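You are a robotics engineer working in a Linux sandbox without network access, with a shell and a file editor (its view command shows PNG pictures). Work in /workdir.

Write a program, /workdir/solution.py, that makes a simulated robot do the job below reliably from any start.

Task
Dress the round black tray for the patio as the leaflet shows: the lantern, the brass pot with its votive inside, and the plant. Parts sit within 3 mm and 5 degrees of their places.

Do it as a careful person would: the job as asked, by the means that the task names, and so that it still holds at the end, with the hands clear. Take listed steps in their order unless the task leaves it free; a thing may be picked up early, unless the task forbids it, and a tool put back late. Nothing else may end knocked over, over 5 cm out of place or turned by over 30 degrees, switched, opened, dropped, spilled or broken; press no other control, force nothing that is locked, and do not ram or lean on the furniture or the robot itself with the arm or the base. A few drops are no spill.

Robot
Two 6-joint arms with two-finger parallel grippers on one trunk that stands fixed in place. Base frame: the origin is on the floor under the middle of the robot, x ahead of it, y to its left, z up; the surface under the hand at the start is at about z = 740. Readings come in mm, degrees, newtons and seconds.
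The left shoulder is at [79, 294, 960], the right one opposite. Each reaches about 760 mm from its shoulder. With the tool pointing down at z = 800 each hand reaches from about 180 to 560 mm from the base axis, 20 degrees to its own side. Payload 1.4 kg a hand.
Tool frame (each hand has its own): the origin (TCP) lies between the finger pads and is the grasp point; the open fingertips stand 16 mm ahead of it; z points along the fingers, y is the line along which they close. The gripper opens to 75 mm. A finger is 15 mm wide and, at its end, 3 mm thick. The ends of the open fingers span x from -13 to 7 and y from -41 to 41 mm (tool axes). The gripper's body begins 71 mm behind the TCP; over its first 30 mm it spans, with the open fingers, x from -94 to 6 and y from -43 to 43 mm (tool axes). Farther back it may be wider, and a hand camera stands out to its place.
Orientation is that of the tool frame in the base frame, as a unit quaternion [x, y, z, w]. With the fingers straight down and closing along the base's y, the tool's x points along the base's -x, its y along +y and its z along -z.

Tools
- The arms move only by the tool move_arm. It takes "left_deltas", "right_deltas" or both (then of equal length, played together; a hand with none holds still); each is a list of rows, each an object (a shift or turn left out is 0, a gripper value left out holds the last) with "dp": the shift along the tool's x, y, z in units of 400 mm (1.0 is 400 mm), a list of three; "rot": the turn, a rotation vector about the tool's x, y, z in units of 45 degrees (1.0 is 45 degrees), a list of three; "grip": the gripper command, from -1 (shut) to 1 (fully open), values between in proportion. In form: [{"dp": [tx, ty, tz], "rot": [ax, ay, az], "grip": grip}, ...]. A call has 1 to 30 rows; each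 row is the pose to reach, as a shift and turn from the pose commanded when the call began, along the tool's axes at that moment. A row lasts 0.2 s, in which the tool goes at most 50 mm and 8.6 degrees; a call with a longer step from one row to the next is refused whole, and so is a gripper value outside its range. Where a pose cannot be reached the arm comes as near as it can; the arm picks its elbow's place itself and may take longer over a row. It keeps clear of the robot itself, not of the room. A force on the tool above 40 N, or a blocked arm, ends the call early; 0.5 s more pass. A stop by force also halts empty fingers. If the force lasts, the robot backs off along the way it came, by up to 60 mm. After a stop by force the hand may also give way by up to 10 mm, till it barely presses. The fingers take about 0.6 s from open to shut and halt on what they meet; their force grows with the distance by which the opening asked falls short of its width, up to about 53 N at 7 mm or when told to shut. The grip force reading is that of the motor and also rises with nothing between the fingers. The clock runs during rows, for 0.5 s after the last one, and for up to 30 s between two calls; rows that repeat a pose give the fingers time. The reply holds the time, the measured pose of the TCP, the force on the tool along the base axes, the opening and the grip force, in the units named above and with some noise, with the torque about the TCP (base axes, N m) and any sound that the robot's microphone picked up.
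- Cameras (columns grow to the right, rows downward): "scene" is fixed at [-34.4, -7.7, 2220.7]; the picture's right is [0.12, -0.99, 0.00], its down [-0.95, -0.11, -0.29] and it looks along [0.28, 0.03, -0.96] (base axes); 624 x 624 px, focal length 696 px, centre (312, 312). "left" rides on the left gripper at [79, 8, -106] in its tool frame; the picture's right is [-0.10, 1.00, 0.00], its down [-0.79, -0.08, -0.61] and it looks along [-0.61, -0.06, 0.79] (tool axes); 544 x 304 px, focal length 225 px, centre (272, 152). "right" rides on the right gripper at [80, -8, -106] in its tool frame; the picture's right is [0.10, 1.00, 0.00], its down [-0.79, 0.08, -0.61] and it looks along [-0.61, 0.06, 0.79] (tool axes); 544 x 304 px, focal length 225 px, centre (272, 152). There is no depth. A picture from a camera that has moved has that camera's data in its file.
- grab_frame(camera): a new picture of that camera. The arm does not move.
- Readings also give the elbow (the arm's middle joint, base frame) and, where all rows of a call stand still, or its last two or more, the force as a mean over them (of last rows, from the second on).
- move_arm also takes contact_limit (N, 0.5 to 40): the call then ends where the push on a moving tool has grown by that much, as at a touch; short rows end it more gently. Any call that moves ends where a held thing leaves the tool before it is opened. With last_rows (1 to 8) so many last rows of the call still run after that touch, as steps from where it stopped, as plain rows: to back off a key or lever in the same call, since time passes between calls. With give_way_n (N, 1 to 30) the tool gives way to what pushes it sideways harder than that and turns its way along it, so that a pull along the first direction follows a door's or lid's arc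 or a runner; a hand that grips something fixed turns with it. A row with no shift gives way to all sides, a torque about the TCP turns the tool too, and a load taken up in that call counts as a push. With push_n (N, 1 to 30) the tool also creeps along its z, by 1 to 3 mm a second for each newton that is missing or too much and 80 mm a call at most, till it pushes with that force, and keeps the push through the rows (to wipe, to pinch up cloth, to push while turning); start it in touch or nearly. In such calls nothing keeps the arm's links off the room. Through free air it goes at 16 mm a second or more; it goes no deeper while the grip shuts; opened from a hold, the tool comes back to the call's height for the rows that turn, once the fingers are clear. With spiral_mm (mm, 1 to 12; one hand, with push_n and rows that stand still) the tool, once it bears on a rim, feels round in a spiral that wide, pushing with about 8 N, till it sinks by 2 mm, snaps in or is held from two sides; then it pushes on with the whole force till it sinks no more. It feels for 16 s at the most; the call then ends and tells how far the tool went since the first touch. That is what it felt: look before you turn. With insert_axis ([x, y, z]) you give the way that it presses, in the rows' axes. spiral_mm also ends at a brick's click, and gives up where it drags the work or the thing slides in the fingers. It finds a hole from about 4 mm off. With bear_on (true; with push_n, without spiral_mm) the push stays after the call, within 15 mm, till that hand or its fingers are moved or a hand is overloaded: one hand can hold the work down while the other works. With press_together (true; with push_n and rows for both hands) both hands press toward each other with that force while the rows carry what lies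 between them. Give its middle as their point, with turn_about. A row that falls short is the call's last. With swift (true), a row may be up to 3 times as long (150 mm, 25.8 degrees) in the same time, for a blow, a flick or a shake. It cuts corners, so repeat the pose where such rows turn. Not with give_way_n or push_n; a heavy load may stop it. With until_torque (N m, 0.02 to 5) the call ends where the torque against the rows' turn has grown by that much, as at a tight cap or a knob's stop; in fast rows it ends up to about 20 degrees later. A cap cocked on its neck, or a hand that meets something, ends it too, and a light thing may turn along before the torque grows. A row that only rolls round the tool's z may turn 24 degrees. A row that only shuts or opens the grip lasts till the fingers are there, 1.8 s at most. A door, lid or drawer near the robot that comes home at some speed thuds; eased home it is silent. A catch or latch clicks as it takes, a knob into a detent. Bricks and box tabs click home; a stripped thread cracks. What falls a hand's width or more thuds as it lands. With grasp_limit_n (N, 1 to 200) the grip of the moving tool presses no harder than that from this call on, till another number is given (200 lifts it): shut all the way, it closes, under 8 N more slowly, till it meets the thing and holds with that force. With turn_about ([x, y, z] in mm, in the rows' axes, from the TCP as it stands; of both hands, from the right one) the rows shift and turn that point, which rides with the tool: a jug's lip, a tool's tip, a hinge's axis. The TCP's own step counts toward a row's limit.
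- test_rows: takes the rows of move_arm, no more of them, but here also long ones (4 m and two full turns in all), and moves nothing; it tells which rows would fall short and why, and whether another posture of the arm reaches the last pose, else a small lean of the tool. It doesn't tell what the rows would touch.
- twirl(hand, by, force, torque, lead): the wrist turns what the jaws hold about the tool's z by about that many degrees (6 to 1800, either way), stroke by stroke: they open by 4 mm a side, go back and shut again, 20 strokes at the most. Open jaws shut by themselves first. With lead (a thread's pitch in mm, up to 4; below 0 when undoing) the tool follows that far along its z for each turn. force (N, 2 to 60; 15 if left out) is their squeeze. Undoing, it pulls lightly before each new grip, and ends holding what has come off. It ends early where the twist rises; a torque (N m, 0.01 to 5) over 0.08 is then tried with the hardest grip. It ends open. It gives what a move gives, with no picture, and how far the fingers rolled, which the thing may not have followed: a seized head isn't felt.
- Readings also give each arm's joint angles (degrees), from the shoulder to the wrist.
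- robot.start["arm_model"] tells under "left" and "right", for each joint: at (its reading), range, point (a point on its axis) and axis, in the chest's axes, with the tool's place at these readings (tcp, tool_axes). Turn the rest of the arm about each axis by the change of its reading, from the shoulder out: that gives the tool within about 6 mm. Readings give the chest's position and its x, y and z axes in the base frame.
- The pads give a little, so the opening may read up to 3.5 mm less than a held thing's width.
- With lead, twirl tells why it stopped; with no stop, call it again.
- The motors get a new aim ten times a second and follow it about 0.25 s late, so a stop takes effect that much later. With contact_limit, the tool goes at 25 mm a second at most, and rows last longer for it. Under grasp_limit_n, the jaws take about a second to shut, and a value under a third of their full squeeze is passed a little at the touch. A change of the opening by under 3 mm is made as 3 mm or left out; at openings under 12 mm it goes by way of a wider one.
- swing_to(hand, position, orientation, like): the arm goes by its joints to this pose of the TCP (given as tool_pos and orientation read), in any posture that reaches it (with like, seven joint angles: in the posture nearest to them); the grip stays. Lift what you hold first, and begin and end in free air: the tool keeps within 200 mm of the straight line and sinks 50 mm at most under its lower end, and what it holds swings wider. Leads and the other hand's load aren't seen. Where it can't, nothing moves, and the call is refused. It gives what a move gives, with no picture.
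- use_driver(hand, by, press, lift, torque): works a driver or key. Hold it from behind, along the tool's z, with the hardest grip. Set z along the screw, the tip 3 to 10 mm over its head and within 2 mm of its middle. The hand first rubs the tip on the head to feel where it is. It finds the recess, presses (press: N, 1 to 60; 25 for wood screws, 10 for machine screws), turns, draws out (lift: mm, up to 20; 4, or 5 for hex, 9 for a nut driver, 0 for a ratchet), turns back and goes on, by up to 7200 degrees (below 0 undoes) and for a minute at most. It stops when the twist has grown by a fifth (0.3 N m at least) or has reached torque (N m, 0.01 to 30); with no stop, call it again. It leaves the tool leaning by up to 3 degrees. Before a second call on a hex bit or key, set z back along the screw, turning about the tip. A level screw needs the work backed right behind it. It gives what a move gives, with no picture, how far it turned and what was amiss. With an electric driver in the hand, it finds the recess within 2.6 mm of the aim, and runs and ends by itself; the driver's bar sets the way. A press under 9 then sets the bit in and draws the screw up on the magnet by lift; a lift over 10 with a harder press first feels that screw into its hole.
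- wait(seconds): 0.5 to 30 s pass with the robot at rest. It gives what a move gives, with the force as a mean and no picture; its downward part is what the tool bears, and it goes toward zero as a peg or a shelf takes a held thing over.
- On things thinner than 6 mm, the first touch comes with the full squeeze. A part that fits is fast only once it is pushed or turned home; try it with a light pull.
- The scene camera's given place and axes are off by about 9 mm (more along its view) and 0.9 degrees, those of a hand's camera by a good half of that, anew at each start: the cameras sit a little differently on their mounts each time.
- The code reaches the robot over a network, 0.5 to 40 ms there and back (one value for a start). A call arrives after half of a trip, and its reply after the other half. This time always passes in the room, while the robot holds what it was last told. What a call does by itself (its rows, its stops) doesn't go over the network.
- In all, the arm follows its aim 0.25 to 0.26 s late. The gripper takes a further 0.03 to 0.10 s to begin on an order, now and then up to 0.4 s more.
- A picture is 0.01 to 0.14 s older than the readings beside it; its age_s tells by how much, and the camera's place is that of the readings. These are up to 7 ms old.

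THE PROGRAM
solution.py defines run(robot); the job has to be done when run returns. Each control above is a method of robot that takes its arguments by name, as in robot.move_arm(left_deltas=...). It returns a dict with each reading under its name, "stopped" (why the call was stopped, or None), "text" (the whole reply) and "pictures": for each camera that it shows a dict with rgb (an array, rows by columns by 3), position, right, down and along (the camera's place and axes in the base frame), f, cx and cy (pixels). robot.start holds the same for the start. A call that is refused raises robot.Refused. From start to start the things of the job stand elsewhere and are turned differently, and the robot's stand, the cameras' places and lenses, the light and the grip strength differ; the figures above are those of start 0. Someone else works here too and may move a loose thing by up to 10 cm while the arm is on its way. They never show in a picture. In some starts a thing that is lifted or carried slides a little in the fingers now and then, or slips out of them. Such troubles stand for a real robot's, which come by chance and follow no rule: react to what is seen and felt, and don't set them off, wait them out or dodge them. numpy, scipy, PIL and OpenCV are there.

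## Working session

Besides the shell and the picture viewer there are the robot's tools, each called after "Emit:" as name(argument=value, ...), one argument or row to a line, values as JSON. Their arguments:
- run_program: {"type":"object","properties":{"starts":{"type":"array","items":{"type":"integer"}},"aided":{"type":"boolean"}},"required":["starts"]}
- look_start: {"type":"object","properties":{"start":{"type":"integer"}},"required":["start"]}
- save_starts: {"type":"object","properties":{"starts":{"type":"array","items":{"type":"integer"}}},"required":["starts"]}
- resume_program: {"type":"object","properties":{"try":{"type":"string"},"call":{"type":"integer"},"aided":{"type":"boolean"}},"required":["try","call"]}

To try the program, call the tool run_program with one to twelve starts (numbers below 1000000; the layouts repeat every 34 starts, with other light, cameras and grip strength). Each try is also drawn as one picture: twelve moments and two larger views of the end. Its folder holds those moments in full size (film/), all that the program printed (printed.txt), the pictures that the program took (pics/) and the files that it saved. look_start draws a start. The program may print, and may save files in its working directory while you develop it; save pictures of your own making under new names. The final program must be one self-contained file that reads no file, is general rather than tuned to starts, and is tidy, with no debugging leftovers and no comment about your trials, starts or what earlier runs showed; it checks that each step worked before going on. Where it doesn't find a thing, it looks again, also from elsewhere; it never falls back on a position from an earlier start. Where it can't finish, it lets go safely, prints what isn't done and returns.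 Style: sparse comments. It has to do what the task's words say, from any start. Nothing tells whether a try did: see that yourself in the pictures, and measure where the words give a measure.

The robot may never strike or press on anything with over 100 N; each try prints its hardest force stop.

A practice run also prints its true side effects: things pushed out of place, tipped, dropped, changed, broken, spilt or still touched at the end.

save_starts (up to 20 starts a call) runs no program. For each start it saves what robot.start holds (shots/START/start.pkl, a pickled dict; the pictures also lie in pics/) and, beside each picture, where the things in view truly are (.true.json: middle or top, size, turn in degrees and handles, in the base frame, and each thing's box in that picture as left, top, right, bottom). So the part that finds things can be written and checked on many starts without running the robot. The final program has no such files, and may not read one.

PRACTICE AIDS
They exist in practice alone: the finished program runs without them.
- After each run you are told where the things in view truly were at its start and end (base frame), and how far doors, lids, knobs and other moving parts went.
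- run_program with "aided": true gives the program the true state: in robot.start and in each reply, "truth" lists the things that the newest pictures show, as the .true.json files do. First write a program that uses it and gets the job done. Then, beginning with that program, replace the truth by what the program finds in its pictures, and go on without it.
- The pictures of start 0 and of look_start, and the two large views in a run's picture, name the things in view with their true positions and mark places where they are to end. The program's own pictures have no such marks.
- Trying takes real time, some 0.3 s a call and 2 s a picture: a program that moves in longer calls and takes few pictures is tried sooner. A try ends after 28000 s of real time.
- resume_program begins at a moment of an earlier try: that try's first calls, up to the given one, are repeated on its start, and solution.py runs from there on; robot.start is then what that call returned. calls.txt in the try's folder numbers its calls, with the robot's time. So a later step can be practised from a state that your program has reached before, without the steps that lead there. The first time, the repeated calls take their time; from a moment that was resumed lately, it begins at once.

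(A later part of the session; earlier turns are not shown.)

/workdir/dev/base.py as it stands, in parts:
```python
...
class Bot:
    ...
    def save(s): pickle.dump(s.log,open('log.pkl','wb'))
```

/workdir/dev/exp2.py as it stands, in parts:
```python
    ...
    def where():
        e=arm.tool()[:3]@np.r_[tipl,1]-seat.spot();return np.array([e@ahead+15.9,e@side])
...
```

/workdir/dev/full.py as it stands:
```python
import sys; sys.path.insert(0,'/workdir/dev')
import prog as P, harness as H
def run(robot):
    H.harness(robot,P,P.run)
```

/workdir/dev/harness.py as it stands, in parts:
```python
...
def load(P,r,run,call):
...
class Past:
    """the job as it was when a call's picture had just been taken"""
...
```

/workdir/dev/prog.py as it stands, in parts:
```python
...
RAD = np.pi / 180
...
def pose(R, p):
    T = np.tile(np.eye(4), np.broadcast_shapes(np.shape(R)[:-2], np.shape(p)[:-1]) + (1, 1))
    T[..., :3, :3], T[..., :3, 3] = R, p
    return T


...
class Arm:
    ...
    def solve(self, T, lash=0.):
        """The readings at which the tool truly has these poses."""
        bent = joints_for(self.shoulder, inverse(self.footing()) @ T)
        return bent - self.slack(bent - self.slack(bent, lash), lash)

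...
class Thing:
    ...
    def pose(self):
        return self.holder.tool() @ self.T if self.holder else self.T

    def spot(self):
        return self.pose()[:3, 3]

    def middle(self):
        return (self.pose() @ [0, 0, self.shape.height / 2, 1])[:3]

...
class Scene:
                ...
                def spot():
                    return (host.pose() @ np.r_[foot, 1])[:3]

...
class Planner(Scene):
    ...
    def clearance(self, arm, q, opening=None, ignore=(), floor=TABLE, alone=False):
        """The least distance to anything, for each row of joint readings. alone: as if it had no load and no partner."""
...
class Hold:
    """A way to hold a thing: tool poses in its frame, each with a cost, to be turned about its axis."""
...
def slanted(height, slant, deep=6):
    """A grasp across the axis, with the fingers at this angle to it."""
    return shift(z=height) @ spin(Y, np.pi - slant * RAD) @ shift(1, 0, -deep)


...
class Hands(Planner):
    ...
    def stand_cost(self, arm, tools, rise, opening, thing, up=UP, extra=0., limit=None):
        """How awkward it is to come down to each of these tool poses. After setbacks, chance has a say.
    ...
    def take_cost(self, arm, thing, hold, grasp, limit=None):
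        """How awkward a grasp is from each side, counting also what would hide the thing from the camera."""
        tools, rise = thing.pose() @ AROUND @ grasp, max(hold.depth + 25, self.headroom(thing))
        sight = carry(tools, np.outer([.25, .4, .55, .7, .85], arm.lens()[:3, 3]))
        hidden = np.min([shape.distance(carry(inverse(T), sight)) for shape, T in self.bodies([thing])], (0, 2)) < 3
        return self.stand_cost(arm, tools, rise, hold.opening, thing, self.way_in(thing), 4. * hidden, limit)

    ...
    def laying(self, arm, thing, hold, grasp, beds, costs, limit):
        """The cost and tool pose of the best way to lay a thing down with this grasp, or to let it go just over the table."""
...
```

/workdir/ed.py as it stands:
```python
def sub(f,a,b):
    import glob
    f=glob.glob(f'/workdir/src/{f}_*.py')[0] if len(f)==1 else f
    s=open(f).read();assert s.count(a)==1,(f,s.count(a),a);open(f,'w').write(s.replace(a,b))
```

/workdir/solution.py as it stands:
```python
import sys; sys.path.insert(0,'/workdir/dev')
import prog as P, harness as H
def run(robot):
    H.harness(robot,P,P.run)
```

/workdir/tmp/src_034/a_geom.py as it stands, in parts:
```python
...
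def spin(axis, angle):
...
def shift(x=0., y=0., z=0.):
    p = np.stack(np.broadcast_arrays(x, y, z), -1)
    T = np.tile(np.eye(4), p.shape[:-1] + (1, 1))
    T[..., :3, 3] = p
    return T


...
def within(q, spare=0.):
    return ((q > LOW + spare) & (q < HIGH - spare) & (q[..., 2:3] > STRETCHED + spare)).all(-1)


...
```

```bash
cd /workdir && awk -F'[][]' '($2+0>=812 && $2+0<=826)' runs/034_start329/log.txt | cut -c1-220 | head -50; grep -n "^    \[81[2-9]\]\|^    \[82[0-6]\]" runs/034_start329/log.txt | cut -c1-250 | head -30; for r in runs/0*_start{125,227,329,116,218,320,14,23}; do [ -f $r/log.pkl ] && OMP_NUM_THREADS=1 python - $r <<'E'
import sys,pickle
log=pickle.load(open(sys.argv[1]+'/log.pkl','rb'))
seen=[]
for n,k,r in log[:80]:
    for t in r.get('truth') or []:
        if 'sprig' in t['name'] and t['centre'][0]>690 and not seen: seen.append(1);print(sys.argv[1],t['centre'],t['yaw'],t.get('size'))
E
done
```

```text
[812] look 349 right sprg:21/95
[812]      | sprig true [ 782 -288  763] t90 y43 err [11.8  5.3 -1.3] t90.2
[812] leafy [0.93 0.89 0.   0.  ]
[812] rearrange 6.83 37 True
    [812] go right 1 [ 749.65 -246.97  820.32] [  9.65  70.48  42.52  14.83 -27.07  25.56]
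    [813] play r 22 q [  9.63  70.4   42.17  14.77 -26.89  25.21] err [-0.02 -0.09 -0.34 -0.06  0.18 -0.36] way [-1  1 -1 -1 -1  1]
[814] look 350 right 
[814]      | sprig true [ 782 -288  763] t90 y43 err [11.8  5.3 -1.3] t90.2
[814] leafy [0.93 0.88 0.   0.4 ]
    [815] play r 10 q [  9.66  73.09  43.88  11.78 -27.4   25.8 ] err [ 0.06  0.03  1.35 -0.73  0.02 -0.08] way [ 0  1  1 -1 -1  1]
[816] look 351 right 
[816]      | sprig true [ 782 -288  763] t90 y43 err [11.8  5.3 -1.3] t90.2
[816] leafy [0.85 0.76 0.14 0.4 ]
    [817] play r 10 q [ 10.35  78.31  39.01   9.71 -27.99  26.4 ] err [-0.08  0.52 -1.63  0.03 -0.3   0.27] way [ 1  1 -1 -1 -1  1]
[818] look 352 right 
[818]      | sprig true [ 782 -288  763] t90 y43 err [11.8  5.3 -1.3] t90.2
[818] leafy [0.75 0.83 0.14 0.81]
[818] at grasp [ 6.33 -0.48  4.85  0.23 -1.28 -0.48]
    [819] play r 5 q [ 10.34  77.33  41.     9.59 -27.58  25.9 ] err [-0.09 -0.18  0.28 -0.14 -0.19 -0.01] way [ 1 -1  1 -1  1 -1]
[820] look 353 right 
[820]      | sprig true [ 782 -288  763] t90 y43 err [11.8  5.3 -1.3] t90.2
[820] leafy [0.8  0.69 0.21 0.82]
[820] at grasp [ 1.56 -1.22  2.44 -0.06 -0.33 -0.3 ]
[825] gripped sprig 0.0
[826] look 354 right 
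[826]      | sprig true [ 817 -292  762] t90 y50 err [-7.1 18.7  2.3] t92.7
[826] TROUBLE Trouble('the sprig is not in the fingers')
1663:    [812] go right 1 [ 749.65 -246.97  820.32] [  9.65  70.48  42.52  14.83 -27.07  25.56]
1664:    [813] play r 22 q [  9.63  70.4   42.17  14.77 -26.89  25.21] err [-0.02 -0.09 -0.34 -0.06  0.18 -0.36] way [-1  1 -1 -1 -1  1]
1668:    [815] play r 10 q [  9.66  73.09  43.88  11.78 -27.4   25.8 ] err [ 0.06  0.03  1.35 -0.73  0.02 -0.08] way [ 0  1  1 -1 -1  1]
1672:    [817] play r 10 q [ 10.35  78.31  39.01   9.71 -27.99  26.4 ] err [-0.08  0.52 -1.63  0.03 -0.3   0.27] way [ 1  1 -1 -1 -1  1]
1677:    [819] play r 5 q [ 10.34  77.33  41.     9.59 -27.58  25.9 ] err [-0.09 -0.18  0.28 -0.14 -0.19 -0.01] way [ 1 -1  1 -1  1 -1]
runs/034_start329 [782.0, -288.0, 763.0] 43.0 [45.0, 45.0, 138.0]
runs/034_start320 [703.0, -391.0, 763.0] 59.0 [45.0, 45.0, 138.0]
runs/019_start14 [703.0, -391.0, 763.0] 59.0 [45.0, 45.0, 138.0]
runs/019_start23 [782.0, -289.0, 763.0] 43.0 [45.0, 45.0, 138.0]
```

```bash
cd /workdir && grep -n "rearrange\|gripped sprig\|lifted sprig" runs/031_start227/log.txt | cut -c1-150 | tail -14; grep -n "rearrange\|gripped sprig\|lifted sprig\|TROUBLE" runs/034_start320/log.txt | cut -c1-150 | tail -24; cat > t115.py <<'E'
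import sys,pickle;import numpy as np
sys.path[:0]=['dev'];import prog as P,harness as H
np.set_printoptions(precision=1,suppress=True,linewidth=200)
job,arm,first=H.Past(sys.argv[1]).at(int(sys.argv[2]));s=[t for t in first if t.name=='sprig'][0]
print(s.middle(),s.pose()[:3,2]*10)
beds,costs=job.beds(arm,s);rows=[]
for name in 'BY_LEAVES','BY_STEM','ASKEW':
    hold=getattr(P,name)
    for g,dis in hold.grasps:
        c=job.take_cost(arm,s,hold,g)
        if np.isfinite(c).any():
            k=c.argmin();T=s.pose()@P.AROUND[k]@g;tip=(g@[0,0,15,1])[:3]
            put=job.laying(arm,s,hold,g,beds[:60],costs[:60],12)[0]
            rows.append((c.min()+dis+min(put,12),f'{name} take {c.min():.1f} dis {dis:.1f} put {put:.1f} tip {tip} slant {np.arccos(-g[2,2])/P.RAD:.0f} skew {np.arcsin(g[2,1])/P.RAD:.0f} pitch {np.arccos(-T[2,2])/P.RAD:.0f} roll {np.arcsin(T[2,1])/P.RAD:.0f} q {arm.solve(T)/P.RAD}'))
for r in sorted(rows): print('%.1f'%r[0],r[1])
E
OMP_NUM_THREADS=1 python t115.py 034_start329 812
```

```text
960:[468] gripped sprig 35.1
966:[471] lifted sprig 35.1 [ 1.06 -0.17 -0.99  0.04  0.45  0.1 ]
1039:[508] rearrange 4.27 7 False
1055:[519] gripped sprig 0.0
1070:[526] rearrange 4.23 7 False
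1082:[535] gripped sprig 5.1
1088:[538] lifted sprig 5.1 [ 0.85 -3.88  2.3   0.51  0.19  0.1 ]
1123:[560] gripped sprig 34.8
1129:[563] lifted sprig 34.8 [ 0.63  0.08  0.05 -0.26 -0.01  0.08]
1213:[605] rearrange 5.83 7 False
1227:[614] gripped sprig 4.9
1233:[617] lifted sprig 4.9 [  8.25 -16.57  -0.65   1.34   0.75  -0.08]
1267:[640] gripped sprig 35.1
1273:[643] lifted sprig 35.1 [ 1.57 -0.17  0.67  0.04  0.66  0.18]
358:[137] TROUBLE Trouble('the lantern base is not in its place')
786:[347] rearrange 1.76 7 False
798:[356] gripped sprig 5.1
804:[359] lifted sprig 5.1 [-0.37 -0.02 -0.67  0.13 -0.12 -0.  ]
844:[381] gripped sprig 35.1
850:[384] lifted sprig 35.1 [ 1.11  0.03  0.9   0.03 -0.01 -0.05]
930:[425] rearrange 2.37 37 False
945:[434] gripped sprig 35.7
951:[437] lifted sprig 35.7 [ 0.16  1.97 -0.48 -0.1  -0.28 -0.2 ]
987:[460] gripped sprig 35.1
993:[463] lifted sprig 35.1 [ 0.33  0.04  0.95  0.02 -0.68 -0.28]
1067:[503] rearrange 18.68 37 True
1082:[513] gripped sprig 40.9
1088:[516] lifted sprig 40.9 [-25.77 -42.82  25.79  18.42   0.38  21.88]
1123:[539] gripped sprig 35.3
1129:[542] lifted sprig 35.3 [-0.36 -0.08 -0.36  0.14 -0.26 -0.06]
1204:[580] rearrange 6.88 37 False
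1219:[589] gripped sprig 36.1
1225:[592] lifted sprig 36.1 [ 0.99 -0.03  1.44  0.15  0.14  0.01]
1259:[616] gripped sprig 35.3
1265:[619] lifted sprig 35.3 [ 1.94 -0.12  0.37  0.65  0.2   0.26]
[ 793.5 -282.8  761.8] [-6.7  7.4 -0. ]
6.9 BY_STEM take 3.7 dis 2.1 put 1.0 tip [-5.7  0.   7.8] slant 45 skew 0 pitch 69 roll 60 q [ -3.5  91.9  31.  -15.7  -5.2  65.6]
21.0 ASKEW take 3.1 dis 16.7 put 1.2 tip [ -5.6   0.  116.7] slant 44 skew 20 pitch 53 roll 7 q [ 10.2  77.5  41.    9.7 -27.4  25.9]
```

```bash
cd /workdir && cat > t116.py <<'E'
import sys,pickle,itertools;import numpy as np
sys.path[:0]=['dev'];import prog as P,harness as H
np.set_printoptions(precision=1,suppress=True,linewidth=200);R=P.RAD
job,arm,first=H.Past(sys.argv[1]).at(int(sys.argv[2]));s=[t for t in first if t.name=='sprig'][0]
print(s.middle(),s.pose()[:3,2]*10,'leaflet',job.leaflet.spot(),job.leaflet.pose()[:3,0]*10, 'TABLE',P.TABLE)
ax=s.pose()[:3,2];head=np.arctan2(-ax[1],-ax[0])
for h in (98,104,110,116):
  for skew in (0,10,20,30,40,50):
    best=[]
    for pitch,roll,flip,dz,op in itertools.product(range(30,76,3),range(-40,41,10),(0,1),(-6,0,6),(75,62)):
        Rm=P.spin(2,head+skew*R)@P.spin(1,np.pi-pitch*R)@P.spin(2,(roll+180*flip)*R)
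        tip=(s.pose()@[0,0,h,1])[:3]+[0,0,dz]
        T=P.shift(*tip)@Rm@P.shift(z=-15);best.append((T,pitch,roll,flip,dz,op))
    T=np.array([b[0] for b in best]);q=arm.solve(T);ok=np.isfinite(q).all(1)&P.within(np.nan_to_num(q),-6*R)
    out=[]
    for k in np.where(ok)[0]:
        room=job.clearance(arm,q[k],best[k][5],[s],P.TABLE,True)
        if room>1.5: out.append((q[k][2]/R,room,best[k][1:],q[k]/R))
    out.sort(key=lambda o:-o[0])
    print('h',h,'skew',skew,'reachable',ok.sum(),'free',len(out),[(round(o[0]),round(float(o[1])),o[2]) for o in out[:3]])
E
OMP_NUM_THREADS=1 python t116.py 034_start329 812; sed -n 112,156p src/a_geom.py
```

```text
[ 793.5 -282.8  761.8] [-6.7  7.4 -0. ] leaflet [670.2  90.7 742.2] [10.   0.6 -0.4] TABLE 740.0
h 98 skew 0 reachable 48 free 0 []
h 98 skew 10 reachable 210 free 0 []
h 98 skew 20 reachable 414 free 39 [(52, 8, (60, 30, 0, 6, 75)), (52, 8, (60, 30, 0, 6, 62)), (51, 4, (57, 40, 0, 6, 75))]
h 98 skew 30 reachable 480 free 99 [(65, 8, (63, 40, 0, 6, 62)), (62, 3, (60, 40, 0, 6, 75)), (62, 14, (60, 40, 0, 6, 62))]
h 98 skew 40 reachable 516 free 128 [(67, 8, (63, 40, 0, 6, 62)), (63, 3, (60, 40, 0, 6, 75)), (63, 14, (60, 40, 0, 6, 62))]
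h 98 skew 50 reachable 540 free 150 [(66, 8, (63, 40, 0, 6, 62)), (65, 8, (63, -40, 0, 6, 62)), (62, 3, (60, 40, 0, 6, 75))]
h 104 skew 0 reachable 56 free 0 []
h 104 skew 10 reachable 224 free 0 []
h 104 skew 20 reachable 438 free 54 [(58, 3, (60, 40, 0, 6, 75)), (58, 5, (60, 40, 0, 6, 62)), (54, 9, (60, 30, 0, 6, 75))]
h 104 skew 30 reachable 510 free 121 [(67, 8, (63, 40, 0, 6, 62)), (63, 3, (60, 40, 0, 6, 75)), (63, 14, (60, 40, 0, 6, 62))]
h 104 skew 40 reachable 536 free 138 [(69, 8, (63, 40, 0, 6, 62)), (65, 3, (60, 40, 0, 6, 75)), (65, 14, (60, 40, 0, 6, 62))]
h 104 skew 50 reachable 546 free 146 [(68, 8, (63, 40, 0, 6, 62)), (67, 8, (63, -40, 0, 6, 62)), (64, 3, (60, 40, 0, 6, 75))]
h 110 skew 0 reachable 72 free 0 []
h 110 skew 10 reachable 262 free 2 [(28, 5, (57, 20, 0, 6, 75)), (28, 5, (57, 20, 0, 6, 62))]
h 110 skew 20 reachable 468 free 67 [(63, 4, (63, 40, 0, 6, 62)), (60, 3, (60, 40, 0, 6, 75)), (60, 7, (60, 40, 0, 6, 62))]
h 110 skew 30 reachable 526 free 134 [(68, 8, (63, 40, 0, 6, 62)), (65, 3, (60, 40, 0, 6, 75)), (65, 14, (60, 40, 0, 6, 62))]
h 110 skew 40 reachable 552 free 154 [(71, 8, (63, 40, 0, 6, 62)), (67, 3, (60, 40, 0, 6, 75)), (67, 14, (60, 40, 0, 6, 62))]
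h 110 skew 50 reachable 564 free 154 [(70, 8, (63, 40, 0, 6, 62)), (68, 8, (63, -40, 0, 6, 62)), (66, 3, (60, 40, 0, 6, 75))]
h 116 skew 0 reachable 78 free 0 []
h 116 skew 10 reachable 270 free 4 [(32, 8, (57, 20, 0, 6, 75)), (32, 8, (57, 20, 0, 6, 62)), (31, 4, (54, 30, 0, 6, 75))]
h 116 skew 20 reachable 498 free 83 [(65, 7, (63, 40, 0, 6, 62)), (61, 3, (60, 40, 0, 6, 75)), (61, 11, (60, 40, 0, 6, 62))]
h 116 skew 30 reachable 552 free 150 [(70, 8, (63, 40, 0, 6, 62)), (67, 3, (60, 40, 0, 6, 75)), (67, 14, (60, 40, 0, 6, 62))]
h 116 skew 40 reachable 570 free 173 [(72, 8, (63, 40, 0, 6, 62)), (69, 3, (60, 40, 0, 6, 75)), (69, 14, (60, 40, 0, 6, 62))]
h 116 skew 50 reachable 594 free 179 [(71, 8, (63, 40, 0, 6, 62)), (70, 6, (63, -40, 0, 6, 62)), (68, 3, (60, 40, 0, 6, 75))]


# ---------------------------------------------------------------- kinematics

OFFSET, UPPER, FORE, WRIST, CRANK = 20., 264., 252.24, 74., 13.76 * RAD
TCP = np.array([44., 0., 166.3])
LOW = np.array([-130, -84, 7, -85.5, -85.5, -115]) * RAD
HIGH = np.array([130, 114, 171, 85.5, 85.5, 115]) * RAD
STRETCHED = 29 * RAD


def chain(shoulder, q):
    """The tool's pose, and a point on and the axis of each joint."""
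    swing = spin(Z, q[..., 0])
    out, side, up = (swing[..., :3, k] for k in range(3))
    pitch = q[..., 1] + q[..., 2] + q[..., 3]
    points = [shoulder + 0 * out, shoulder + OFFSET * out]
    for length, a in ((UPPER, q[..., 1]), (FORE, q[..., 1] + q[..., 2] - CRANK), (WRIST, pitch)):
        points.append(points[-1] + length * (out * np.sin(a)[..., None] + up * np.cos(a)[..., None]))
    link = swing @ spin(Y, pitch)
    T = link @ spin(X, -q[..., 4]) @ spin(Z, q[..., 5])
    T[..., :3, 3] = points[-1] + T[..., :3, :3] @ TCP
    axes = [up, side, side, side, -link[..., :3, 0], T[..., :3, 2]]
    return T, np.stack(points + points[-1:], -2), np.stack(axes, -2)


def joints_for(shoulder, T):
    """Joint angles for tool poses; NaN where they are too far."""
    w = T[..., :3, 3] - T[..., :3, :3] @ TCP - shoulder
    swing = np.arctan2(w[..., Y], w[..., X])
    M = spin(Z, -swing) @ T
    pitch = np.arctan2(M[..., 0, 2], M[..., 2, 2]) % (2 * np.pi)
    u = np.hypot(w[..., X], w[..., Y]) - OFFSET - WRIST * np.sin(pitch)
    v = w[..., Z] - WRIST * np.cos(pitch)
    c = (u * u + v * v - UPPER ** 2 - FORE ** 2) / (2 * UPPER * FORE)
    bend = np.arccos(np.where(abs(c) <= 1, c, np.nan))
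    lift = np.arctan2(u, v) - np.arctan2(FORE * np.sin(bend), UPPER + FORE * c)
    return np.stack([swing, lift, bend + CRANK, pitch - lift - bend - CRANK,
                     np.arcsin(np.clip(M[..., 1, 2], -1, 1)), np.arctan2(M[..., 1, 0], M[..., 1, 1])], -1)


def within(q, spare=0.):
    return ((q > LOW + spare) & (q < HIGH - spare) & (q[..., 2:3] > STRETCHED + spare)).all(-1)
```

```bash
cd /workdir && cat > t117.py <<'E'
import sys,pickle,itertools;import numpy as np
sys.path[:0]=['dev'];import prog as P,harness as H
np.set_printoptions(precision=1,suppress=True,linewidth=200);R=P.RAD
job,arm,first=H.Past(sys.argv[1]).at(int(sys.argv[2]));s=[t for t in first if t.name=='sprig'][0]
print(s.middle(),s.pose()[:3,2]*10)
hold=P.BY_LEAVES
for h in (96,102,108):
  for skew in (0,10,20,30):
    out=[]
    for slant,side,off,sg in itertools.product((30,34,38,42,48,55,62,70),(1,-1),(-2,2,6),(1,-1) if skew else (1,)):
        g=P.shift(z=h)@P.spin(1,np.pi-side*slant*R)@P.spin(2,sg*skew*R)@P.shift(z=-15)
        g=P.shift(x=off*np.sign(g[0,2]))@g
        A=P.spin(2,np.arange(0,360,5)*R)
        tools=s.pose()@A@g
        c=job.stand_cost(arm,tools,55,64,s)
        if np.isfinite(c).any():
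            k=c.argmin();T=tools[k];q=arm.solve(T)
            out.append((round(c.min(),1),np.isfinite(c).sum(),f'slant {side*slant} off {off} sk {sg*skew} pitch {np.arccos(-T[2,2])/R:.0f} roll {np.arcsin(T[2,1])/R:.0f} q2 {q[2]/R:.0f}'))
    out.sort()
    print('h',h,'skew',skew,len(out),[(float(a),int(b),c) for a,b,c in out[:3]])
E
OMP_NUM_THREADS=1 python t117.py 034_start329 812;  OMP_NUM_THREADS=1 python t117.py 034_start320 503
```

```text
[ 793.5 -282.8  761.8] [-6.7  7.4 -0. ]
h 96 skew 0 5 [(1.5, 2, 'slant -42 off -2 sk 0 pitch 53 roll 25 q2 38'), (2.6, 2, 'slant -38 off -2 sk 0 pitch 56 roll 25 q2 43'), (2.7, 1, 'slant -48 off -2 sk 0 pitch 50 roll 30 q2 42')]
h 96 skew 10 10 [(0.4, 3, 'slant -42 off -2 sk -10 pitch 55 roll 22 q2 45'), (0.8, 2, 'slant -48 off -2 sk -10 pitch 50 roll 23 q2 37'), (1.5, 2, 'slant -38 off -2 sk -10 pitch 56 roll 17 q2 38')]
h 96 skew 20 8 [(0.2, 4, 'slant -48 off -2 sk -20 pitch 53 roll 21 q2 45'), (0.4, 2, 'slant -42 off -2 sk -20 pitch 55 roll 14 q2 40'), (0.9, 3, 'slant -55 off -2 sk -20 pitch 48 roll 22 q2 34')]
h 96 skew 30 10 [(0.1, 2, 'slant -48 off -2 sk -30 pitch 55 roll 17 q2 51'), (0.2, 3, 'slant -55 off -2 sk -30 pitch 51 roll 20 q2 44'), (0.4, 2, 'slant -48 off 2 sk -30 pitch 53 roll 13 q2 39')]
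h 102 skew 0 7 [(1.1, 2, 'slant -42 off -2 sk 0 pitch 53 roll 25 q2 42'), (1.5, 2, 'slant -48 off -2 sk 0 pitch 48 roll 25 q2 31'), (2.2, 3, 'slant -38 off -2 sk 0 pitch 56 roll 25 q2 46')]
h 102 skew 10 13 [(0.4, 3, 'slant -42 off -2 sk -10 pitch 55 roll 22 q2 47'), (0.6, 2, 'slant -48 off -2 sk -10 pitch 50 roll 23 q2 41'), (1.3, 2, 'slant -38 off -2 sk -10 pitch 56 roll 17 q2 41')]
h 102 skew 20 10 [(0.2, 4, 'slant -48 off -2 sk -20 pitch 53 roll 21 q2 48'), (0.3, 2, 'slant -42 off -2 sk -20 pitch 55 roll 14 q2 43'), (0.6, 3, 'slant -55 off -2 sk -20 pitch 48 roll 22 q2 38')]
h 102 skew 30 10 [(0.1, 2, 'slant -48 off -2 sk -30 pitch 55 roll 17 q2 53'), (0.1, 4, 'slant -55 off -2 sk -30 pitch 51 roll 20 q2 47'), (0.3, 2, 'slant -48 off 2 sk -30 pitch 53 roll 13 q2 43')]
h 108 skew 0 8 [(1.0, 2, 'slant -42 off -2 sk 0 pitch 53 roll 25 q2 44'), (1.2, 2, 'slant -48 off -2 sk 0 pitch 48 roll 25 q2 36'), (1.3, 3, 'slant -38 off -2 sk 0 pitch 56 roll 25 q2 48')]
h 108 skew 10 13 [(0.4, 3, 'slant -42 off -2 sk -10 pitch 55 roll 22 q2 50'), (0.5, 2, 'slant -48 off -2 sk -10 pitch 50 roll 23 q2 44'), (1.1, 2, 'slant -42 off 2 sk -10 pitch 53 roll 17 q2 38')]
h 108 skew 20 12 [(0.1, 4, 'slant -48 off -2 sk -20 pitch 53 roll 21 q2 50'), (0.2, 3, 'slant -42 off -2 sk -20 pitch 55 roll 14 q2 46'), (0.4, 3, 'slant -55 off -2 sk -20 pitch 48 roll 22 q2 42')]
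h 108 skew 30 10 [(0.1, 3, 'slant -48 off -2 sk -30 pitch 53 roll 13 q2 47'), (0.1, 4, 'slant -55 off -2 sk -30 pitch 51 roll 20 q2 49'), (0.2, 3, 'slant -48 off 2 sk -30 pitch 53 roll 13 q2 46')]
[ 733.3 -257.7  762. ] [-4.8 -8.8 -0. ]
h 96 skew 0 16 [(0.4, 3, 'slant -62 off -2 sk 0 pitch 37 roll -25 q2 46'), (0.4, 4, 'slant -38 off -2 sk 0 pitch 55 roll -20 q2 56'), (0.4, 4, 'slant -42 off -2 sk 0 pitch 51 roll -20 q2 53')]
h 96 skew 10 37 [(0.2, 4, 'slant -55 off -2 sk 10 pitch 42 roll -19 q2 50'), (0.3, 4, 'slant -42 off 2 sk 10 pitch 51 roll -12 q2 48'), (0.3, 4, 'slant -48 off -2 sk 10 pitch 48 roll -18 q2 55')]
h 96 skew 20 34 [(0.1, 4, 'slant -62 off -2 sk 20 pitch 40 roll -19 q2 50'), (0.2, 4, 'slant -42 off -2 sk 20 pitch 53 roll -10 q2 55'), (0.2, 5, 'slant -48 off 2 sk 20 pitch 48 roll -11 q2 50')]
h 96 skew 30 28 [(0.1, 3, 'slant -48 off 6 sk 30 pitch 50 roll -8 q2 56'), (0.1, 4, 'slant -48 off -2 sk 30 pitch 53 roll -13 q2 66'), (0.1, 4, 'slant -48 off 2 sk 30 pitch 53 roll -13 q2 65')]
h 102 skew 0 21 [(0.4, 3, 'slant -62 off -2 sk 0 pitch 37 roll -25 q2 48'), (0.4, 4, 'slant -38 off -2 sk 0 pitch 55 roll -20 q2 57'), (0.4, 4, 'slant -42 off -2 sk 0 pitch 51 roll -20 q2 55')]
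h 102 skew 10 37 [(0.2, 4, 'slant -55 off -2 sk 10 pitch 42 roll -19 q2 51'), (0.3, 3, 'slant -62 off -2 sk 10 pitch 37 roll -20 q2 43'), (0.3, 4, 'slant -42 off 2 sk 10 pitch 51 roll -12 q2 49')]
h 102 skew 20 34 [(0.1, 4, 'slant -62 off -2 sk 20 pitch 40 roll -19 q2 52'), (0.2, 3, 'slant -55 off 2 sk 20 pitch 42 roll -13 q2 46'), (0.2, 4, 'slant -42 off -2 sk 20 pitch 53 roll -10 q2 56')]
h 102 skew 30 30 [(0.1, 3, 'slant -48 off 6 sk 30 pitch 50 roll -8 q2 57'), (0.1, 4, 'slant -48 off -2 sk 30 pitch 53 roll -13 q2 68'), (0.1, 4, 'slant -48 off 2 sk 30 pitch 53 roll -13 q2 66')]
h 108 skew 0 24 [(0.4, 3, 'slant -55 off -2 sk 0 pitch 40 roll -20 q2 45'), (0.4, 4, 'slant -38 off -2 sk 0 pitch 55 roll -20 q2 58'), (0.4, 4, 'slant -42 off -2 sk 0 pitch 51 roll -20 q2 56')]
h 108 skew 10 39 [(0.2, 4, 'slant -55 off -2 sk 10 pitch 42 roll -19 q2 53'), (0.3, 3, 'slant -48 off 2 sk 10 pitch 46 roll -13 q2 46'), (0.3, 3, 'slant -62 off -2 sk 10 pitch 37 roll -20 q2 45')]
h 108 skew 20 35 [(0.1, 4, 'slant -62 off -2 sk 20 pitch 40 roll -19 q2 54'), (0.2, 3, 'slant -55 off 2 sk 20 pitch 42 roll -13 q2 48'), (0.2, 4, 'slant -42 off -2 sk 20 pitch 53 roll -10 q2 57')]
h 108 skew 30 30 [(0.1, 4, 'slant -48 off -2 sk 30 pitch 53 roll -13 q2 69'), (0.1, 4, 'slant -48 off 2 sk 30 pitch 53 roll -13 q2 68'), (0.1, 4, 'slant -70 off -2 sk 30 pitch 40 roll -21 q2 53')]
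```

```bash
cd /workdir && cat > t118.py <<'E'
import sys,pickle,glob;import numpy as np
np.set_printoptions(precision=1,suppress=True,linewidth=200)
log=pickle.load(open(glob.glob(f'runs/{sys.argv[1]}*')[0]+'/log.pkl','rb'))
for c in range(int(sys.argv[2]),int(sys.argv[3])+1):
    n,k,r=log[c]
    sp=[(t['centre'],t['yaw'],t['tilt']) for t in r.get('truth') or [] if 'sprig' in t['name']]
    print(c,n,r.get('right_tool_pos'),r.get('right_width'),r.get('right_grasp_force'),r.get('right_contact_force'),sp)
E
python t118.py 034_start329 816 827; python t118.py 034_start320 508 518;  python - <<'E'
from PIL import Image
fs=[f'/workdir/runs/034_start320/v{n}.jpg' for n in (503,505,507,509,514,516)]
ims=[Image.open(f) for f in fs]
w,h=ims[0].size
S=Image.new('RGB',(w*2,h*3))
for i,im in enumerate(ims): S.paste(im,((i%2)*w,(i//2)*h))
S.thumbnail((1200,1700)); S.save('/workdir/tmp/sheet.png')
E
```

```text
816 grab_frame None None None None [([495.0, -48.0, 858.0], -153.0, 0), ([782.0, -288.0, 763.0], 43.0, 90), ([495.0, 3.0, 858.0], 107.0, 0), ([446.0, 2.0, 858.0], 95.0, 0), ([506.0, -347.0, 760.0], -107.0, 0)]
817 move_arm [743.4, -236.9, 784.3] 74.5 0.2 [-0.3, 0.0, 3.0] [([495.0, -48.0, 858.0], -153.0, 0), ([782.0, -288.0, 763.0], 43.0, 90), ([495.0, 3.0, 858.0], 107.0, 0), ([446.0, 2.0, 858.0], 95.0, 0), ([506.0, -347.0, 760.0], -107.0, 0)]
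818 grab_frame None None None None [([495.0, -48.0, 858.0], -153.0, 0), ([782.0, -288.0, 763.0], 43.0, 90), ([495.0, 3.0, 858.0], 107.0, 0), ([446.0, 2.0, 858.0], 95.0, 0), ([506.0, -347.0, 760.0], -107.0, 0)]
819 move_arm [738.8, -237.1, 781.6] 74.5 0.1 [18.5, 2.7, -4.2] [([495.0, -48.0, 858.0], -153.0, 0), ([782.0, -288.0, 763.0], 43.0, 90), ([495.0, 3.0, 858.0], 107.0, 0), ([446.0, 2.0, 858.0], 95.0, 0), ([506.0, -347.0, 760.0], -107.0, 0)]
820 grab_frame None None None None [([495.0, -48.0, 858.0], -153.0, 0), ([782.0, -288.0, 763.0], 43.0, 90), ([495.0, 3.0, 858.0], 107.0, 0), ([446.0, 2.0, 858.0], 95.0, 0), ([506.0, -347.0, 760.0], -107.0, 0)]
821 move_arm [740.1, -238.1, 784.8] 49.7 0.2 [-10.9, -2.4, 0.7] [([495.0, -48.0, 858.0], -153.0, 0), ([791.0, -282.0, 762.0], 44.0, 90), ([495.0, 3.0, 858.0], 107.0, 0), ([446.0, 2.0, 858.0], 95.0, 0), ([506.0, -347.0, 760.0], -107.0, 0)]
822 move_arm [741.6, -237.8, 786.6] 30.4 0.2 [-6.8, -1.7, -0.5] [([495.0, -48.0, 858.0], -153.0, 0), ([808.0, -280.0, 762.0], 57.0, 90), ([495.0, 3.0, 858.0], 107.0, 0), ([446.0, 2.0, 858.0], 95.0, 0), ([506.0, -347.0, 760.0], -107.0, 0)]
823 move_arm [741.8, -237.4, 786.9] 12.6 0.2 [-7.3, -1.8, 0.2] [([495.0, -48.0, 858.0], -153.0, 0), ([817.0, -291.0, 763.0], 50.0, 90), ([495.0, 3.0, 858.0], 107.0, 0), ([446.0, 2.0, 858.0], 95.0, 0), ([506.0, -347.0, 760.0], -107.0, 0)]
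824 move_arm [742.0, -237.6, 787.0] 0.0 45.6 [-4.5, -1.3, -0.2] [([495.0, -48.0, 858.0], -153.0, 0), ([817.0, -292.0, 762.0], 50.0, 90), ([495.0, 3.0, 858.0], 107.0, 0), ([446.0, 2.0, 858.0], 95.0, 0), ([506.0, -347.0, 760.0], -107.0, 0)]
825 move_arm [742.0, -237.6, 787.1] 0.0 46.1 [-5.6, -0.8, -0.9] [([495.0, -48.0, 858.0], -153.0, 0), ([817.0, -292.0, 762.0], 50.0, 90), ([495.0, 3.0, 858.0], 107.0, 0), ([446.0, 2.0, 858.0], 95.0, 0), ([506.0, -347.0, 760.0], -107.0, 0)]
826 grab_frame None None None None [([495.0, -48.0, 858.0], -153.0, 0), ([817.0, -292.0, 762.0], 50.0, 90), ([495.0, 3.0, 858.0], 107.0, 0), ([446.0, 2.0, 858.0], 95.0, 0), ([506.0, -347.0, 760.0], -107.0, 0)]
827 move_arm [742.3, -237.5, 787.4] 74.9 0.1 [-5.4, -0.6, 0.0] [([495.0, -48.0, 858.0], -153.0, 0), ([817.0, -292.0, 762.0], 50.0, 90), ([495.0, 3.0, 858.0], 107.0, 0), ([446.0, 2.0, 858.0], 95.0, 0), ([506.0, -347.0, 760.0], -107.0, 0)]
508 move_arm [711.0, -296.9, 773.7] 74.9 0.0 [1.4, 1.2, 4.0] [([448.0, -57.0, 858.0], 144.0, 0), ([447.0, -106.0, 858.0], -35.0, 2), ([749.0, -158.0, 763.0], 152.0, 90), ([735.0, -256.0, 762.0], -31.0, 90), ([431.0, -399.0, 760.0], -96.0, 0)]
509 grab_frame None None None None [([448.0, -57.0, 858.0], 144.0, 0), ([447.0, -106.0, 858.0], -35.0, 2), ([749.0, -158.0, 763.0], 152.0, 90), ([735.0, -256.0, 762.0], -31.0, 90), ([431.0, -399.0, 760.0], -96.0, 0)]
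510 move_arm [712.9, -296.1, 777.7] 51.1 1.3 [-5.0, 0.6, -0.2] [([448.0, -57.0, 858.0], 144.0, 0), ([447.0, -106.0, 858.0], -35.0, 2), ([749.0, -158.0, 763.0], 152.0, 90), ([747.0, -265.0, 762.0], -43.0, 90), ([431.0, -399.0, 760.0], -96.0, 0)]
511 move_arm [713.0, -296.1, 777.8] 42.0 11.9 [-6.7, 0.6, -0.8] [([448.0, -57.0, 858.0], 144.0, 0), ([447.0, -106.0, 858.0], -35.0, 2), ([749.0, -158.0, 763.0], 152.0, 90), ([753.0, -265.0, 762.0], -50.0, 90), ([431.0, -399.0, 760.0], -96.0, 0)]
512 move_arm [713.1, -296.1, 777.9] 40.9 5.5 [-4.6, 0.3, -0.5] [([448.0, -57.0, 858.0], 144.0, 0), ([447.0, -106.0, 858.0], -35.0, 2), ([749.0, -158.0, 763.0], 152.0, 90), ([753.0, -265.0, 762.0], -50.0, 90), ([431.0, -399.0, 760.0], -96.0, 0)]
513 move_arm [713.1, -296.1, 778.0] 40.9 5.3 [-4.9, 0.7, 0.7] [([448.0, -57.0, 858.0], 144.0, 0), ([447.0, -106.0, 858.0], -35.0, 2), ([749.0, -158.0, 763.0], 152.0, 90), ([753.0, -265.0, 762.0], -50.0, 90), ([431.0, -399.0, 760.0], -96.0, 0)]
514 grab_frame None None None None [([448.0, -57.0, 858.0], 144.0, 0), ([447.0, -106.0, 858.0], -35.0, 2), ([749.0, -158.0, 763.0], 152.0, 90), ([753.0, -265.0, 762.0], -50.0, 90), ([431.0, -399.0, 760.0], -96.0, 0)]
515 move_arm [714.1, -295.3, 811.3] 40.9 6.0 [3.3, -0.3, -4.1] [([448.0, -57.0, 858.0], 144.0, 0), ([447.0, -106.0, 858.0], -35.0, 2), ([749.0, -158.0, 763.0], 152.0, 90), ([753.0, -266.0, 793.0], -50.0, 90), ([431.0, -399.0, 760.0], -96.0, 0)]
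516 grab_frame None None None None [([448.0, -57.0, 858.0], 144.0, 0), ([447.0, -106.0, 858.0], -35.0, 2), ([749.0, -158.0, 763.0], 152.0, 90), ([753.0, -266.0, 793.0], -50.0, 90), ([431.0, -399.0, 760.0], -96.0, 0)]
517 move_arm [414.1, -310.7, 807.6] 40.9 5.9 [5.0, -0.3, -4.3] [([448.0, -57.0, 858.0], 144.0, 0), ([447.0, -106.0, 858.0], -35.0, 2), ([749.0, -158.0, 763.0], 152.0, 90), ([433.0, -259.0, 796.0], -15.0, 89), ([431.0, -399.0, 760.0], -96.0, 0)]
518 move_arm [290.9, -318.6, 794.6] 40.9 5.1 [-0.3, 1.6, 4.5] [([448.0, -57.0, 858.0], 144.0, 0), ([447.0, -106.0, 858.0], -35.0, 2), ([749.0, -158.0, 763.0], 152.0, 90), ([301.0, -262.0, 787.0], -3.0, 89), ([431.0, -399.0, 760.0], -96.0, 0)]
```

View /workdir/tmp/sheet.png

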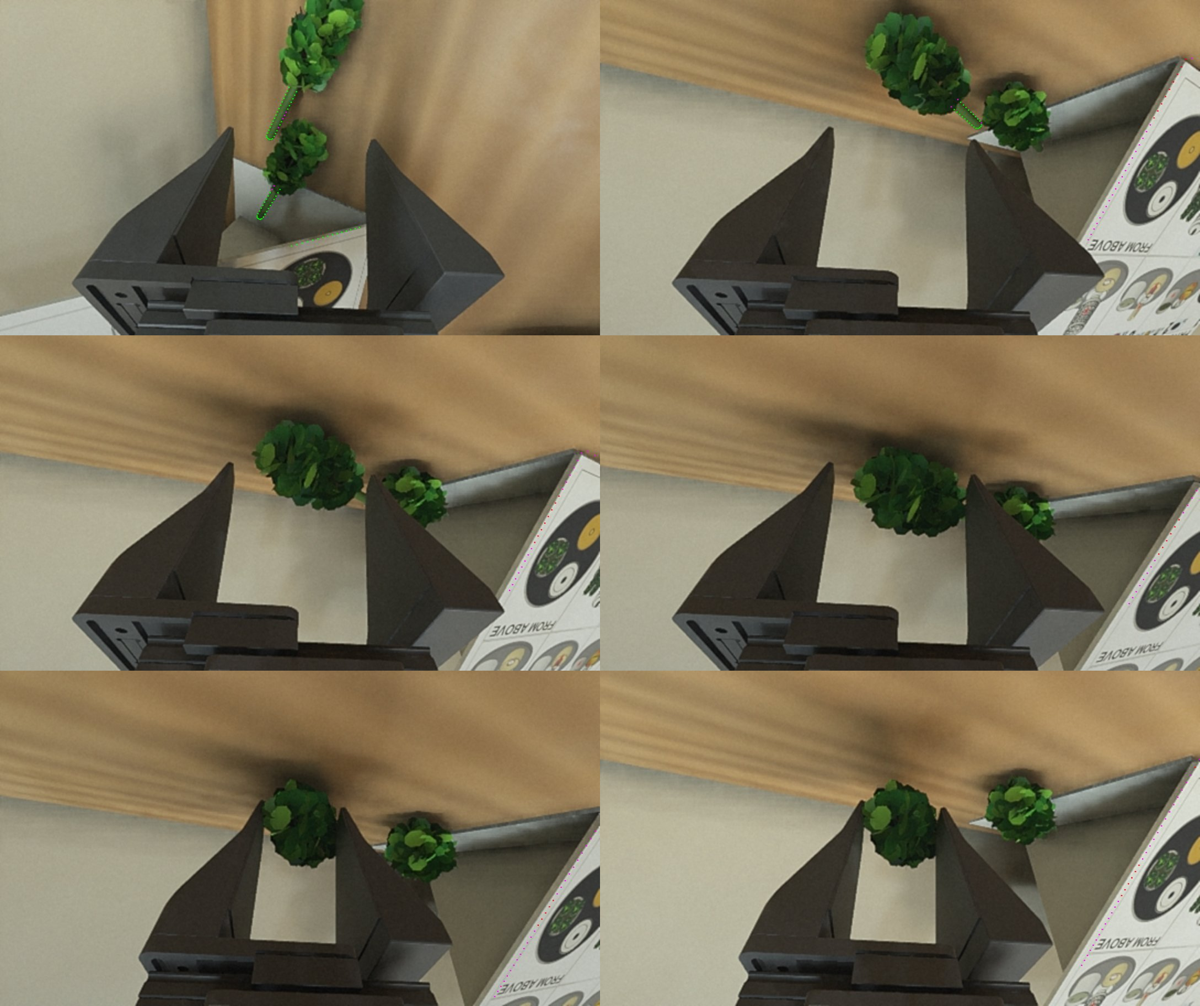

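```bash
cd /workdir && cat > t119.py <<'E'
# how far the tool moves while the fingers shut
import sys,glob,pickle,re;import numpy as np
np.set_printoptions(precision=1,suppress=True,linewidth=200)
rows=[]
for d in sorted(glob.glob('runs/03[34]*')):
    log=pickle.load(open(d+'/log.pkl','rb'))
    for l in open(d+'/log.txt'):
        m=re.match(r'\[(\d+)\] gripped (.*) ([\d.]+)$',l.strip())
        if not m: continue
        c=int(m[1]);side='right' if 'right_deltas' in log[c][1] else 'left'
        k=c
        while log[k][0]=='move_arm':k-=1
        first=k+1
        while log[k][0]!='move_arm':k-=1
        a,b=np.array(log[k][2][side+'_tool_pos']),np.array(log[c][2][side+'_tool_pos'])
        dq=np.array(log[c][2][side+'_joint angles'])-log[k][2][side+'_joint angles']
        reach=np.hypot(a[0]-60,abs(a[1])-300);rows.append((reach,m[2],b-a,dq[[0,1,3,4,5,6]],d[5:],c))
rows.sort(key=lambda r:r[0])
for lo,hi in (0,300),(300,400),(400,500),(500,600),(600,900):
    for kind in (True,False):
        x=np.array([r[2] for r in rows if lo<=r[0]<hi and (r[1]=='sprig')==kind])
        if len(x): print(lo,hi,'sprig' if kind else 'part',len(x),'mean',x.mean(0),'sd',x.std(0))
for r in rows[-14:]: print(round(r[0]),*r[1:])
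E
python t119.py
```

```text
0 300 sprig 37 mean [ 0.5 -0.1  0.4] sd [0.5 1.2 0.4]
0 300 part 45 mean [0.3 0.  0.2] sd [0.6 0.6 0.4]
300 400 sprig 14 mean [ 0.4 -0.1  0.6] sd [0.5 0.7 0.6]
300 400 part 42 mean [0.3 0.1 0.3] sd [0.4 0.7 0.4]
400 500 sprig 10 mean [ 0.  -0.5  0.6] sd [0.5 0.7 0.3]
400 500 part 29 mean [ 0.4 -0.1  0.6] sd [0.5 0.7 0.7]
500 600 sprig 14 mean [ 1.3 -0.4  2. ] sd [2.5 0.8 3.1]
500 600 part 29 mean [ 0.5 -0.   0.5] sd [0.8 1.  0.9]
600 900 sprig 15 mean [0.4 0.  1. ] sd [1.7 1.  2.7]
600 900 part 1 mean [1.2 0.6 1.9] sd [0. 0. 0.]
610 sprig [-2.6  1.9 -4.9] [ 0.1 -0.3  1.9 -1.7 -0.5  0.2] 034_start339 389
610 sprig [-2.  -0.7 -3.3] [-0.2  0.   0.8 -0.5 -0.2  0. ] 033_start339 647
617 sprig [ 2.  -1.8  2.2] [-0.2  0.  -0.2 -0.3 -0.1 -0.1] 034_start320 434
620 sprig [0.1 0.4 0.8] [ 0.  -0.1 -0.1  0.   0.   0.1] 034_start325 612
623 sprig [-1.3  0.6 -1.4] [ 0.  -0.1  0.4 -0.1 -0.2  0. ] 033_start338 543
624 sprig [ 2.3 -0.8  3.6] [ 0.  -0.1 -0.2 -0.2 -0.1  0. ] 034_start304 611
629 sprig [-0.7  0.5  0.1] [0.1 0.  0.  0.4 0.  0. ] 033_start304 1171
641 sprig [1.2 0.  2.2] [ 0.  -0.1  0.  -0.3 -0.1  0. ] 034_start316 685
651 sprig [2.1 0.8 4.3] [ 0.1 -0.4  0.1 -0.3  0.1  0. ] 034_start320 513
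652 sprig [1.2 0.1 2.4] [ 0.1  0.  -0.5  0.3 -0.1  0. ] 033_start310 574
664 sprig [1.3 1.3 2. ] [ 0.1 -0.1 -0.1 -0.2  0.2  0. ] 034_start316 766
671 sprig [0.9 1.2 1.8] [ 0.2  0.1 -0.4  0.2  0.   0.1] 034_start320 589
672 sprig [-1.3 -0.6 -1. ] [-0.1 -0.2  0.6 -0.3 -0.2  0. ] 034_start311 564
682 sprig [ 3.2 -0.5  5.5] [ 0.  -0.2  0.  -0.8  0.   0.1] 034_start329 825
```

```bash
cd /workdir && python - <<'E'
from ed import sub
sub('g','''ASKEW = Hold([(slanted(height, side * slant, deep) @ spin(Z, skew * RAD), 12 + abs(skew) / 15 + deep / 3)
              for height, slant, deep in ((112, 80, 3), (112, 62, 3), (112, 50, 3), (115, 38, 3), (121, 34, 8), (121, 44, 8))
              for side in (1, -1) for skew in range(-50, 51, 20)], 37, 30, 8, 22, 38)''',
'''ASKEW = Hold([(slanted(height, side * slant, deep) @ spin(Z, skew * RAD), dislike + abs(skew) / 6)
              for skew in (0, 12, -12, 24, -24, 42, -42) for height, deep, dislike in ((106, 8, 3), (102, 14, 4.5), (110, 15, 8), (118, 8, 15))
              for slant in (36, 42, 48, 55, 64, 78) for side in (1, -1)], 37, 30, 8, 22, 33)''')
sub('g','''                taking = self.take_cost(arm, thing, hold, grasp, best[0] - dislike) + dislike
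''','''                if dislike > best[0]:
                    continue
                taking = self.take_cost(arm, thing, hold, grasp, best[0] - dislike) + dislike
''')
E
python build.py dev; for a in "034_start329 812" "034_start329 832" "034_start320 503" "034_start320 580"; do OMP_NUM_THREADS=1 python t115.py $a | head -7; done; cat t77.py
```

```text
[ 793.5 -282.8  761.8] [-6.7  7.4 -0. ]
6.9 BY_STEM take 3.7 dis 2.1 put 1.0 tip [-5.7  0.   7.8] slant 45 skew 0 pitch 69 roll 60 q [ -3.5  91.9  31.  -15.7  -5.2  65.6]
10.4 ASKEW take 2.4 dis 6.5 put 1.5 tip [ -1.4   0.  101.9] slant 42 skew 8 pitch 55 roll 21 q [  8.4  75.8  45.5   5.1 -27.8  42.1]
10.7 ASKEW take 2.9 dis 6.5 put 1.3 tip [ -1.4   0.  102.1] slant 48 skew 9 pitch 50 roll 22 q [  6.7  77.9  38.4  13.2 -21.5  42.3]
10.9 ASKEW take 1.2 dis 8.5 put 1.2 tip [ -1.4   0.  102.1] slant 48 skew 18 pitch 50 roll 13 q [  7.4  80.9  31.5  17.2 -22.   30.7]
11.7 ASKEW take 0.7 dis 10.0 put 0.9 tip [ -6.3   0.  102.8] slant 55 skew 33 pitch 51 roll 11 q [  5.4  77.5  40.6   7.8 -10.4  16.8]
12.3 ASKEW take 2.5 dis 8.5 put 1.3 tip [ -1.4   0.  101.9] slant 42 skew 16 pitch 55 roll 11 q [  9.   78.1  40.1   8.4 -28.2  30.6]
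[ 811.7 -278.5  767.7] [-7.6  6.4 -1.3]
9.8 ASKEW take 2.8 dis 4.5 put 2.6 tip [ -1.4   0.  102.1] slant 48 skew 0 pitch 54 roll 22 q [  7.2  81.7  32.6  11.5 -23.2  41.4]
12.2 ASKEW take 3.1 dis 6.5 put 2.6 tip [ -1.4   0.  102.2] slant 55 skew 10 pitch 52 roll 24 q [  4.3  79.8  36.4   8.3 -10.5  33.5]
12.6 ASKEW take 3.8 dis 6.5 put 2.3 tip [ -1.4   0.  102.1] slant 48 skew 9 pitch 58 roll 23 q [  6.   76.   47.9  -4.  -17.1  33.7]
12.7 ASKEW take 2.0 dis 8.5 put 2.2 tip [ -1.4   0.  102.2] slant 55 skew 19 pitch 52 roll 15 q [  5.1  81.7  31.7  11.1 -11.1  22. ]
13.3 ASKEW take 2.7 dis 8.0 put 2.6 tip [ -0.7   0.  110.7] slant 48 skew 0 pitch 54 roll 22 q [  7.8  78.4  39.5   8.1 -23.7  41.8]
14.0 ASKEW take 1.7 dis 10.0 put 2.3 tip [ -0.7   0.  110.7] slant 48 skew 9 pitch 54 roll 13 q [  8.5  81.2  33.   12.  -24.2  30.3]
[ 733.3 -257.7  762. ] [-4.8 -8.8 -0. ]
7.2 ASKEW take 2.5 dis 4.5 put 0.2 tip [  0.2   0.  100.6] slant 55 skew 0 pitch 40 roll 20 q [ -9.4  74.3  49.8  21.8  26.9 112.2]
7.2 ASKEW take 1.5 dis 4.5 put 1.2 tip [ -1.4   0.  102.2] slant 55 skew 0 pitch 40 roll -20 q [ -2.   72.9  42.2  27.8  23.1 -60.8]
7.3 ASKEW take 0.9 dis 5.0 put 1.4 tip [ -5.4   0.  101.5] slant 42 skew -8 pitch 51 roll -11 q [ -6.2  73.2  47.2  17.7  37.1 -49.4]
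7.6 ASKEW take 1.7 dis 4.5 put 1.3 tip [ -1.4   0.  102.1] slant 48 skew 0 pitch 46 roll -20 q [ -4.   70.5  49.7  20.   30.4 -61.1]
7.6 ASKEW take 1.3 dis 5.0 put 1.3 tip [ -5.9   0.  102.1] slant 48 skew -9 pitch 46 roll -12 q [ -4.5  74.3  42.3  23.9  30.7 -49.6]
8.0 ASKEW take 2.0 dis 4.5 put 1.5 tip [ -1.4   0.  101.9] slant 42 skew 0 pitch 51 roll -20 q [ -5.7  69.8  53.9  14.1  36.8 -60.9]
[ 747.6 -160.7  763.6] [-4.8 -8.8  0.1]
6.7 ASKEW take 0.7 dis 4.5 put 1.5 tip [ -1.4   0.  101.9] slant 42 skew 0 pitch 51 roll -20 q [  4.3  73.2  46.9  12.9  30.3 -52.4]
6.9 BY_LEAVES take 4.3 dis 1.2 put 1.5 tip [ -6.8   0.  100. ] slant 42 skew 0 pitch 51 roll -20 q [  4.4  74.7  44.9  13.3  30.3 -52.3]
6.9 ASKEW take 1.1 dis 4.5 put 1.3 tip [ -1.4   0.  102.1] slant 48 skew 0 pitch 45 roll -20 q [  5.9  76.   38.3  22.1  24.4 -52.8]
7.3 BY_LEAVES take 4.9 dis 1.1 put 1.3 tip [ -7.4   0.  100.7] slant 48 skew 0 pitch 45 roll -20 q [  5.9  77.8  35.9  22.7  24.4 -52.8]
7.4 ASKEW take 0.9 dis 5.0 put 1.4 tip [ -5.4   0.  101.5] slant 42 skew -8 pitch 51 roll -11 q [  3.7  77.   39.4  16.9  30.7 -40.8]
8.4 ASKEW take 3.9 dis 3.0 put 1.5 tip [ -5.4   0.  101.5] slant 42 skew 0 pitch 51 roll -20 q [  4.3  74.1  45.9  13.1  30.3 -52.4]
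# whole job with the kinematic stand-in, from the true layouts
import sys,time,pickle
from t55 import *
import prog
L=pickle.load(open('tmp/layouts.pkl','rb'))
NAMES={'round tray':'tray','lantern base':'lantern base','battery candle':'candle','lattice sleeve':'sleeve','lantern lid':'lantern lid','brass pot':'pot','scented votive':'votive','pot lid':'pot lid','round planter':'planter','sprig block':'block'}
def make(k,rng,jit=0,placed=True):
    class R: start=pickle.load(open('shots/0/start.pkl','rb'))
    job=Job(R);v=L[k];g=np.array([9+rng.normal()*5,rng.normal()*3,0])
    for a in job.arms:
        a.q=PARKED*[a.side,1,1,1,1,1];a.error[ZERO]=rng.normal(size=6)*np.array([.8,.8,.8,2.5,1.5,1.5])*RAD
    for n,m in NAMES.items():
        if n in v: job.parts[m].T=shift(*(g+[*v[n]['centre'][:2],TABLE]))@spin(Z,v[n]['yaw']*RAD*(m!='tray'))
    f=v.get('tray leaflet') or dict(centre=np.array(v['round tray']['centre'])+[320,20,0],yaw=-90)
    job.leaflet.T=shift(*(g+[*f['centre'][:2],TABLE]))@spin(Z,(f['yaw']+90)*RAD)@shift(-96)
    for s,t in zip(job.sprigs,v['sprigs']):
        h=(t['yaw']-90)*RAD+rng.normal()*jit*RAD;ax=circle(np.sin(t['tilt']*RAD),np.cos(t['tilt']*RAD),np.array(h));s.T=along(ax,g+t['centre']-69*ax+[*rng.normal(size=2)*jit,0])
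    if placed:
        for n,s in job.seats.items(): job.parts[n].T=shift(*s.spot());job.placed[job.parts[n]]=s
    return fake(job)
if __name__=='__main__':
  rng=np.random.default_rng(int(sys.argv[1]))
  for k in map(int,sys.argv[2:]):
    job=make(k,rng);o=[];t0=time.time()
    def dbg(*a,level=1,trace=0):
        if a[0] in('TROUBLE','TROUBLE in recovery'): o.append(f'<{a[1]}>')
        if a[0]=='rearrange': o.append(f'r{a[1]:.1f}'+'A'*a[3])
        if a[0]=='placed sprig': o.append('OK')
    prog.dbg=dbg
    try:
        job.fit_sprigs();job.review()
        for a in job.arms: job.park(a)
    except Trouble as t: o.append('FAILED')
    print(k,round(time.time()-t0),job.calls,' '.join(o)[:300],flush=True)
```

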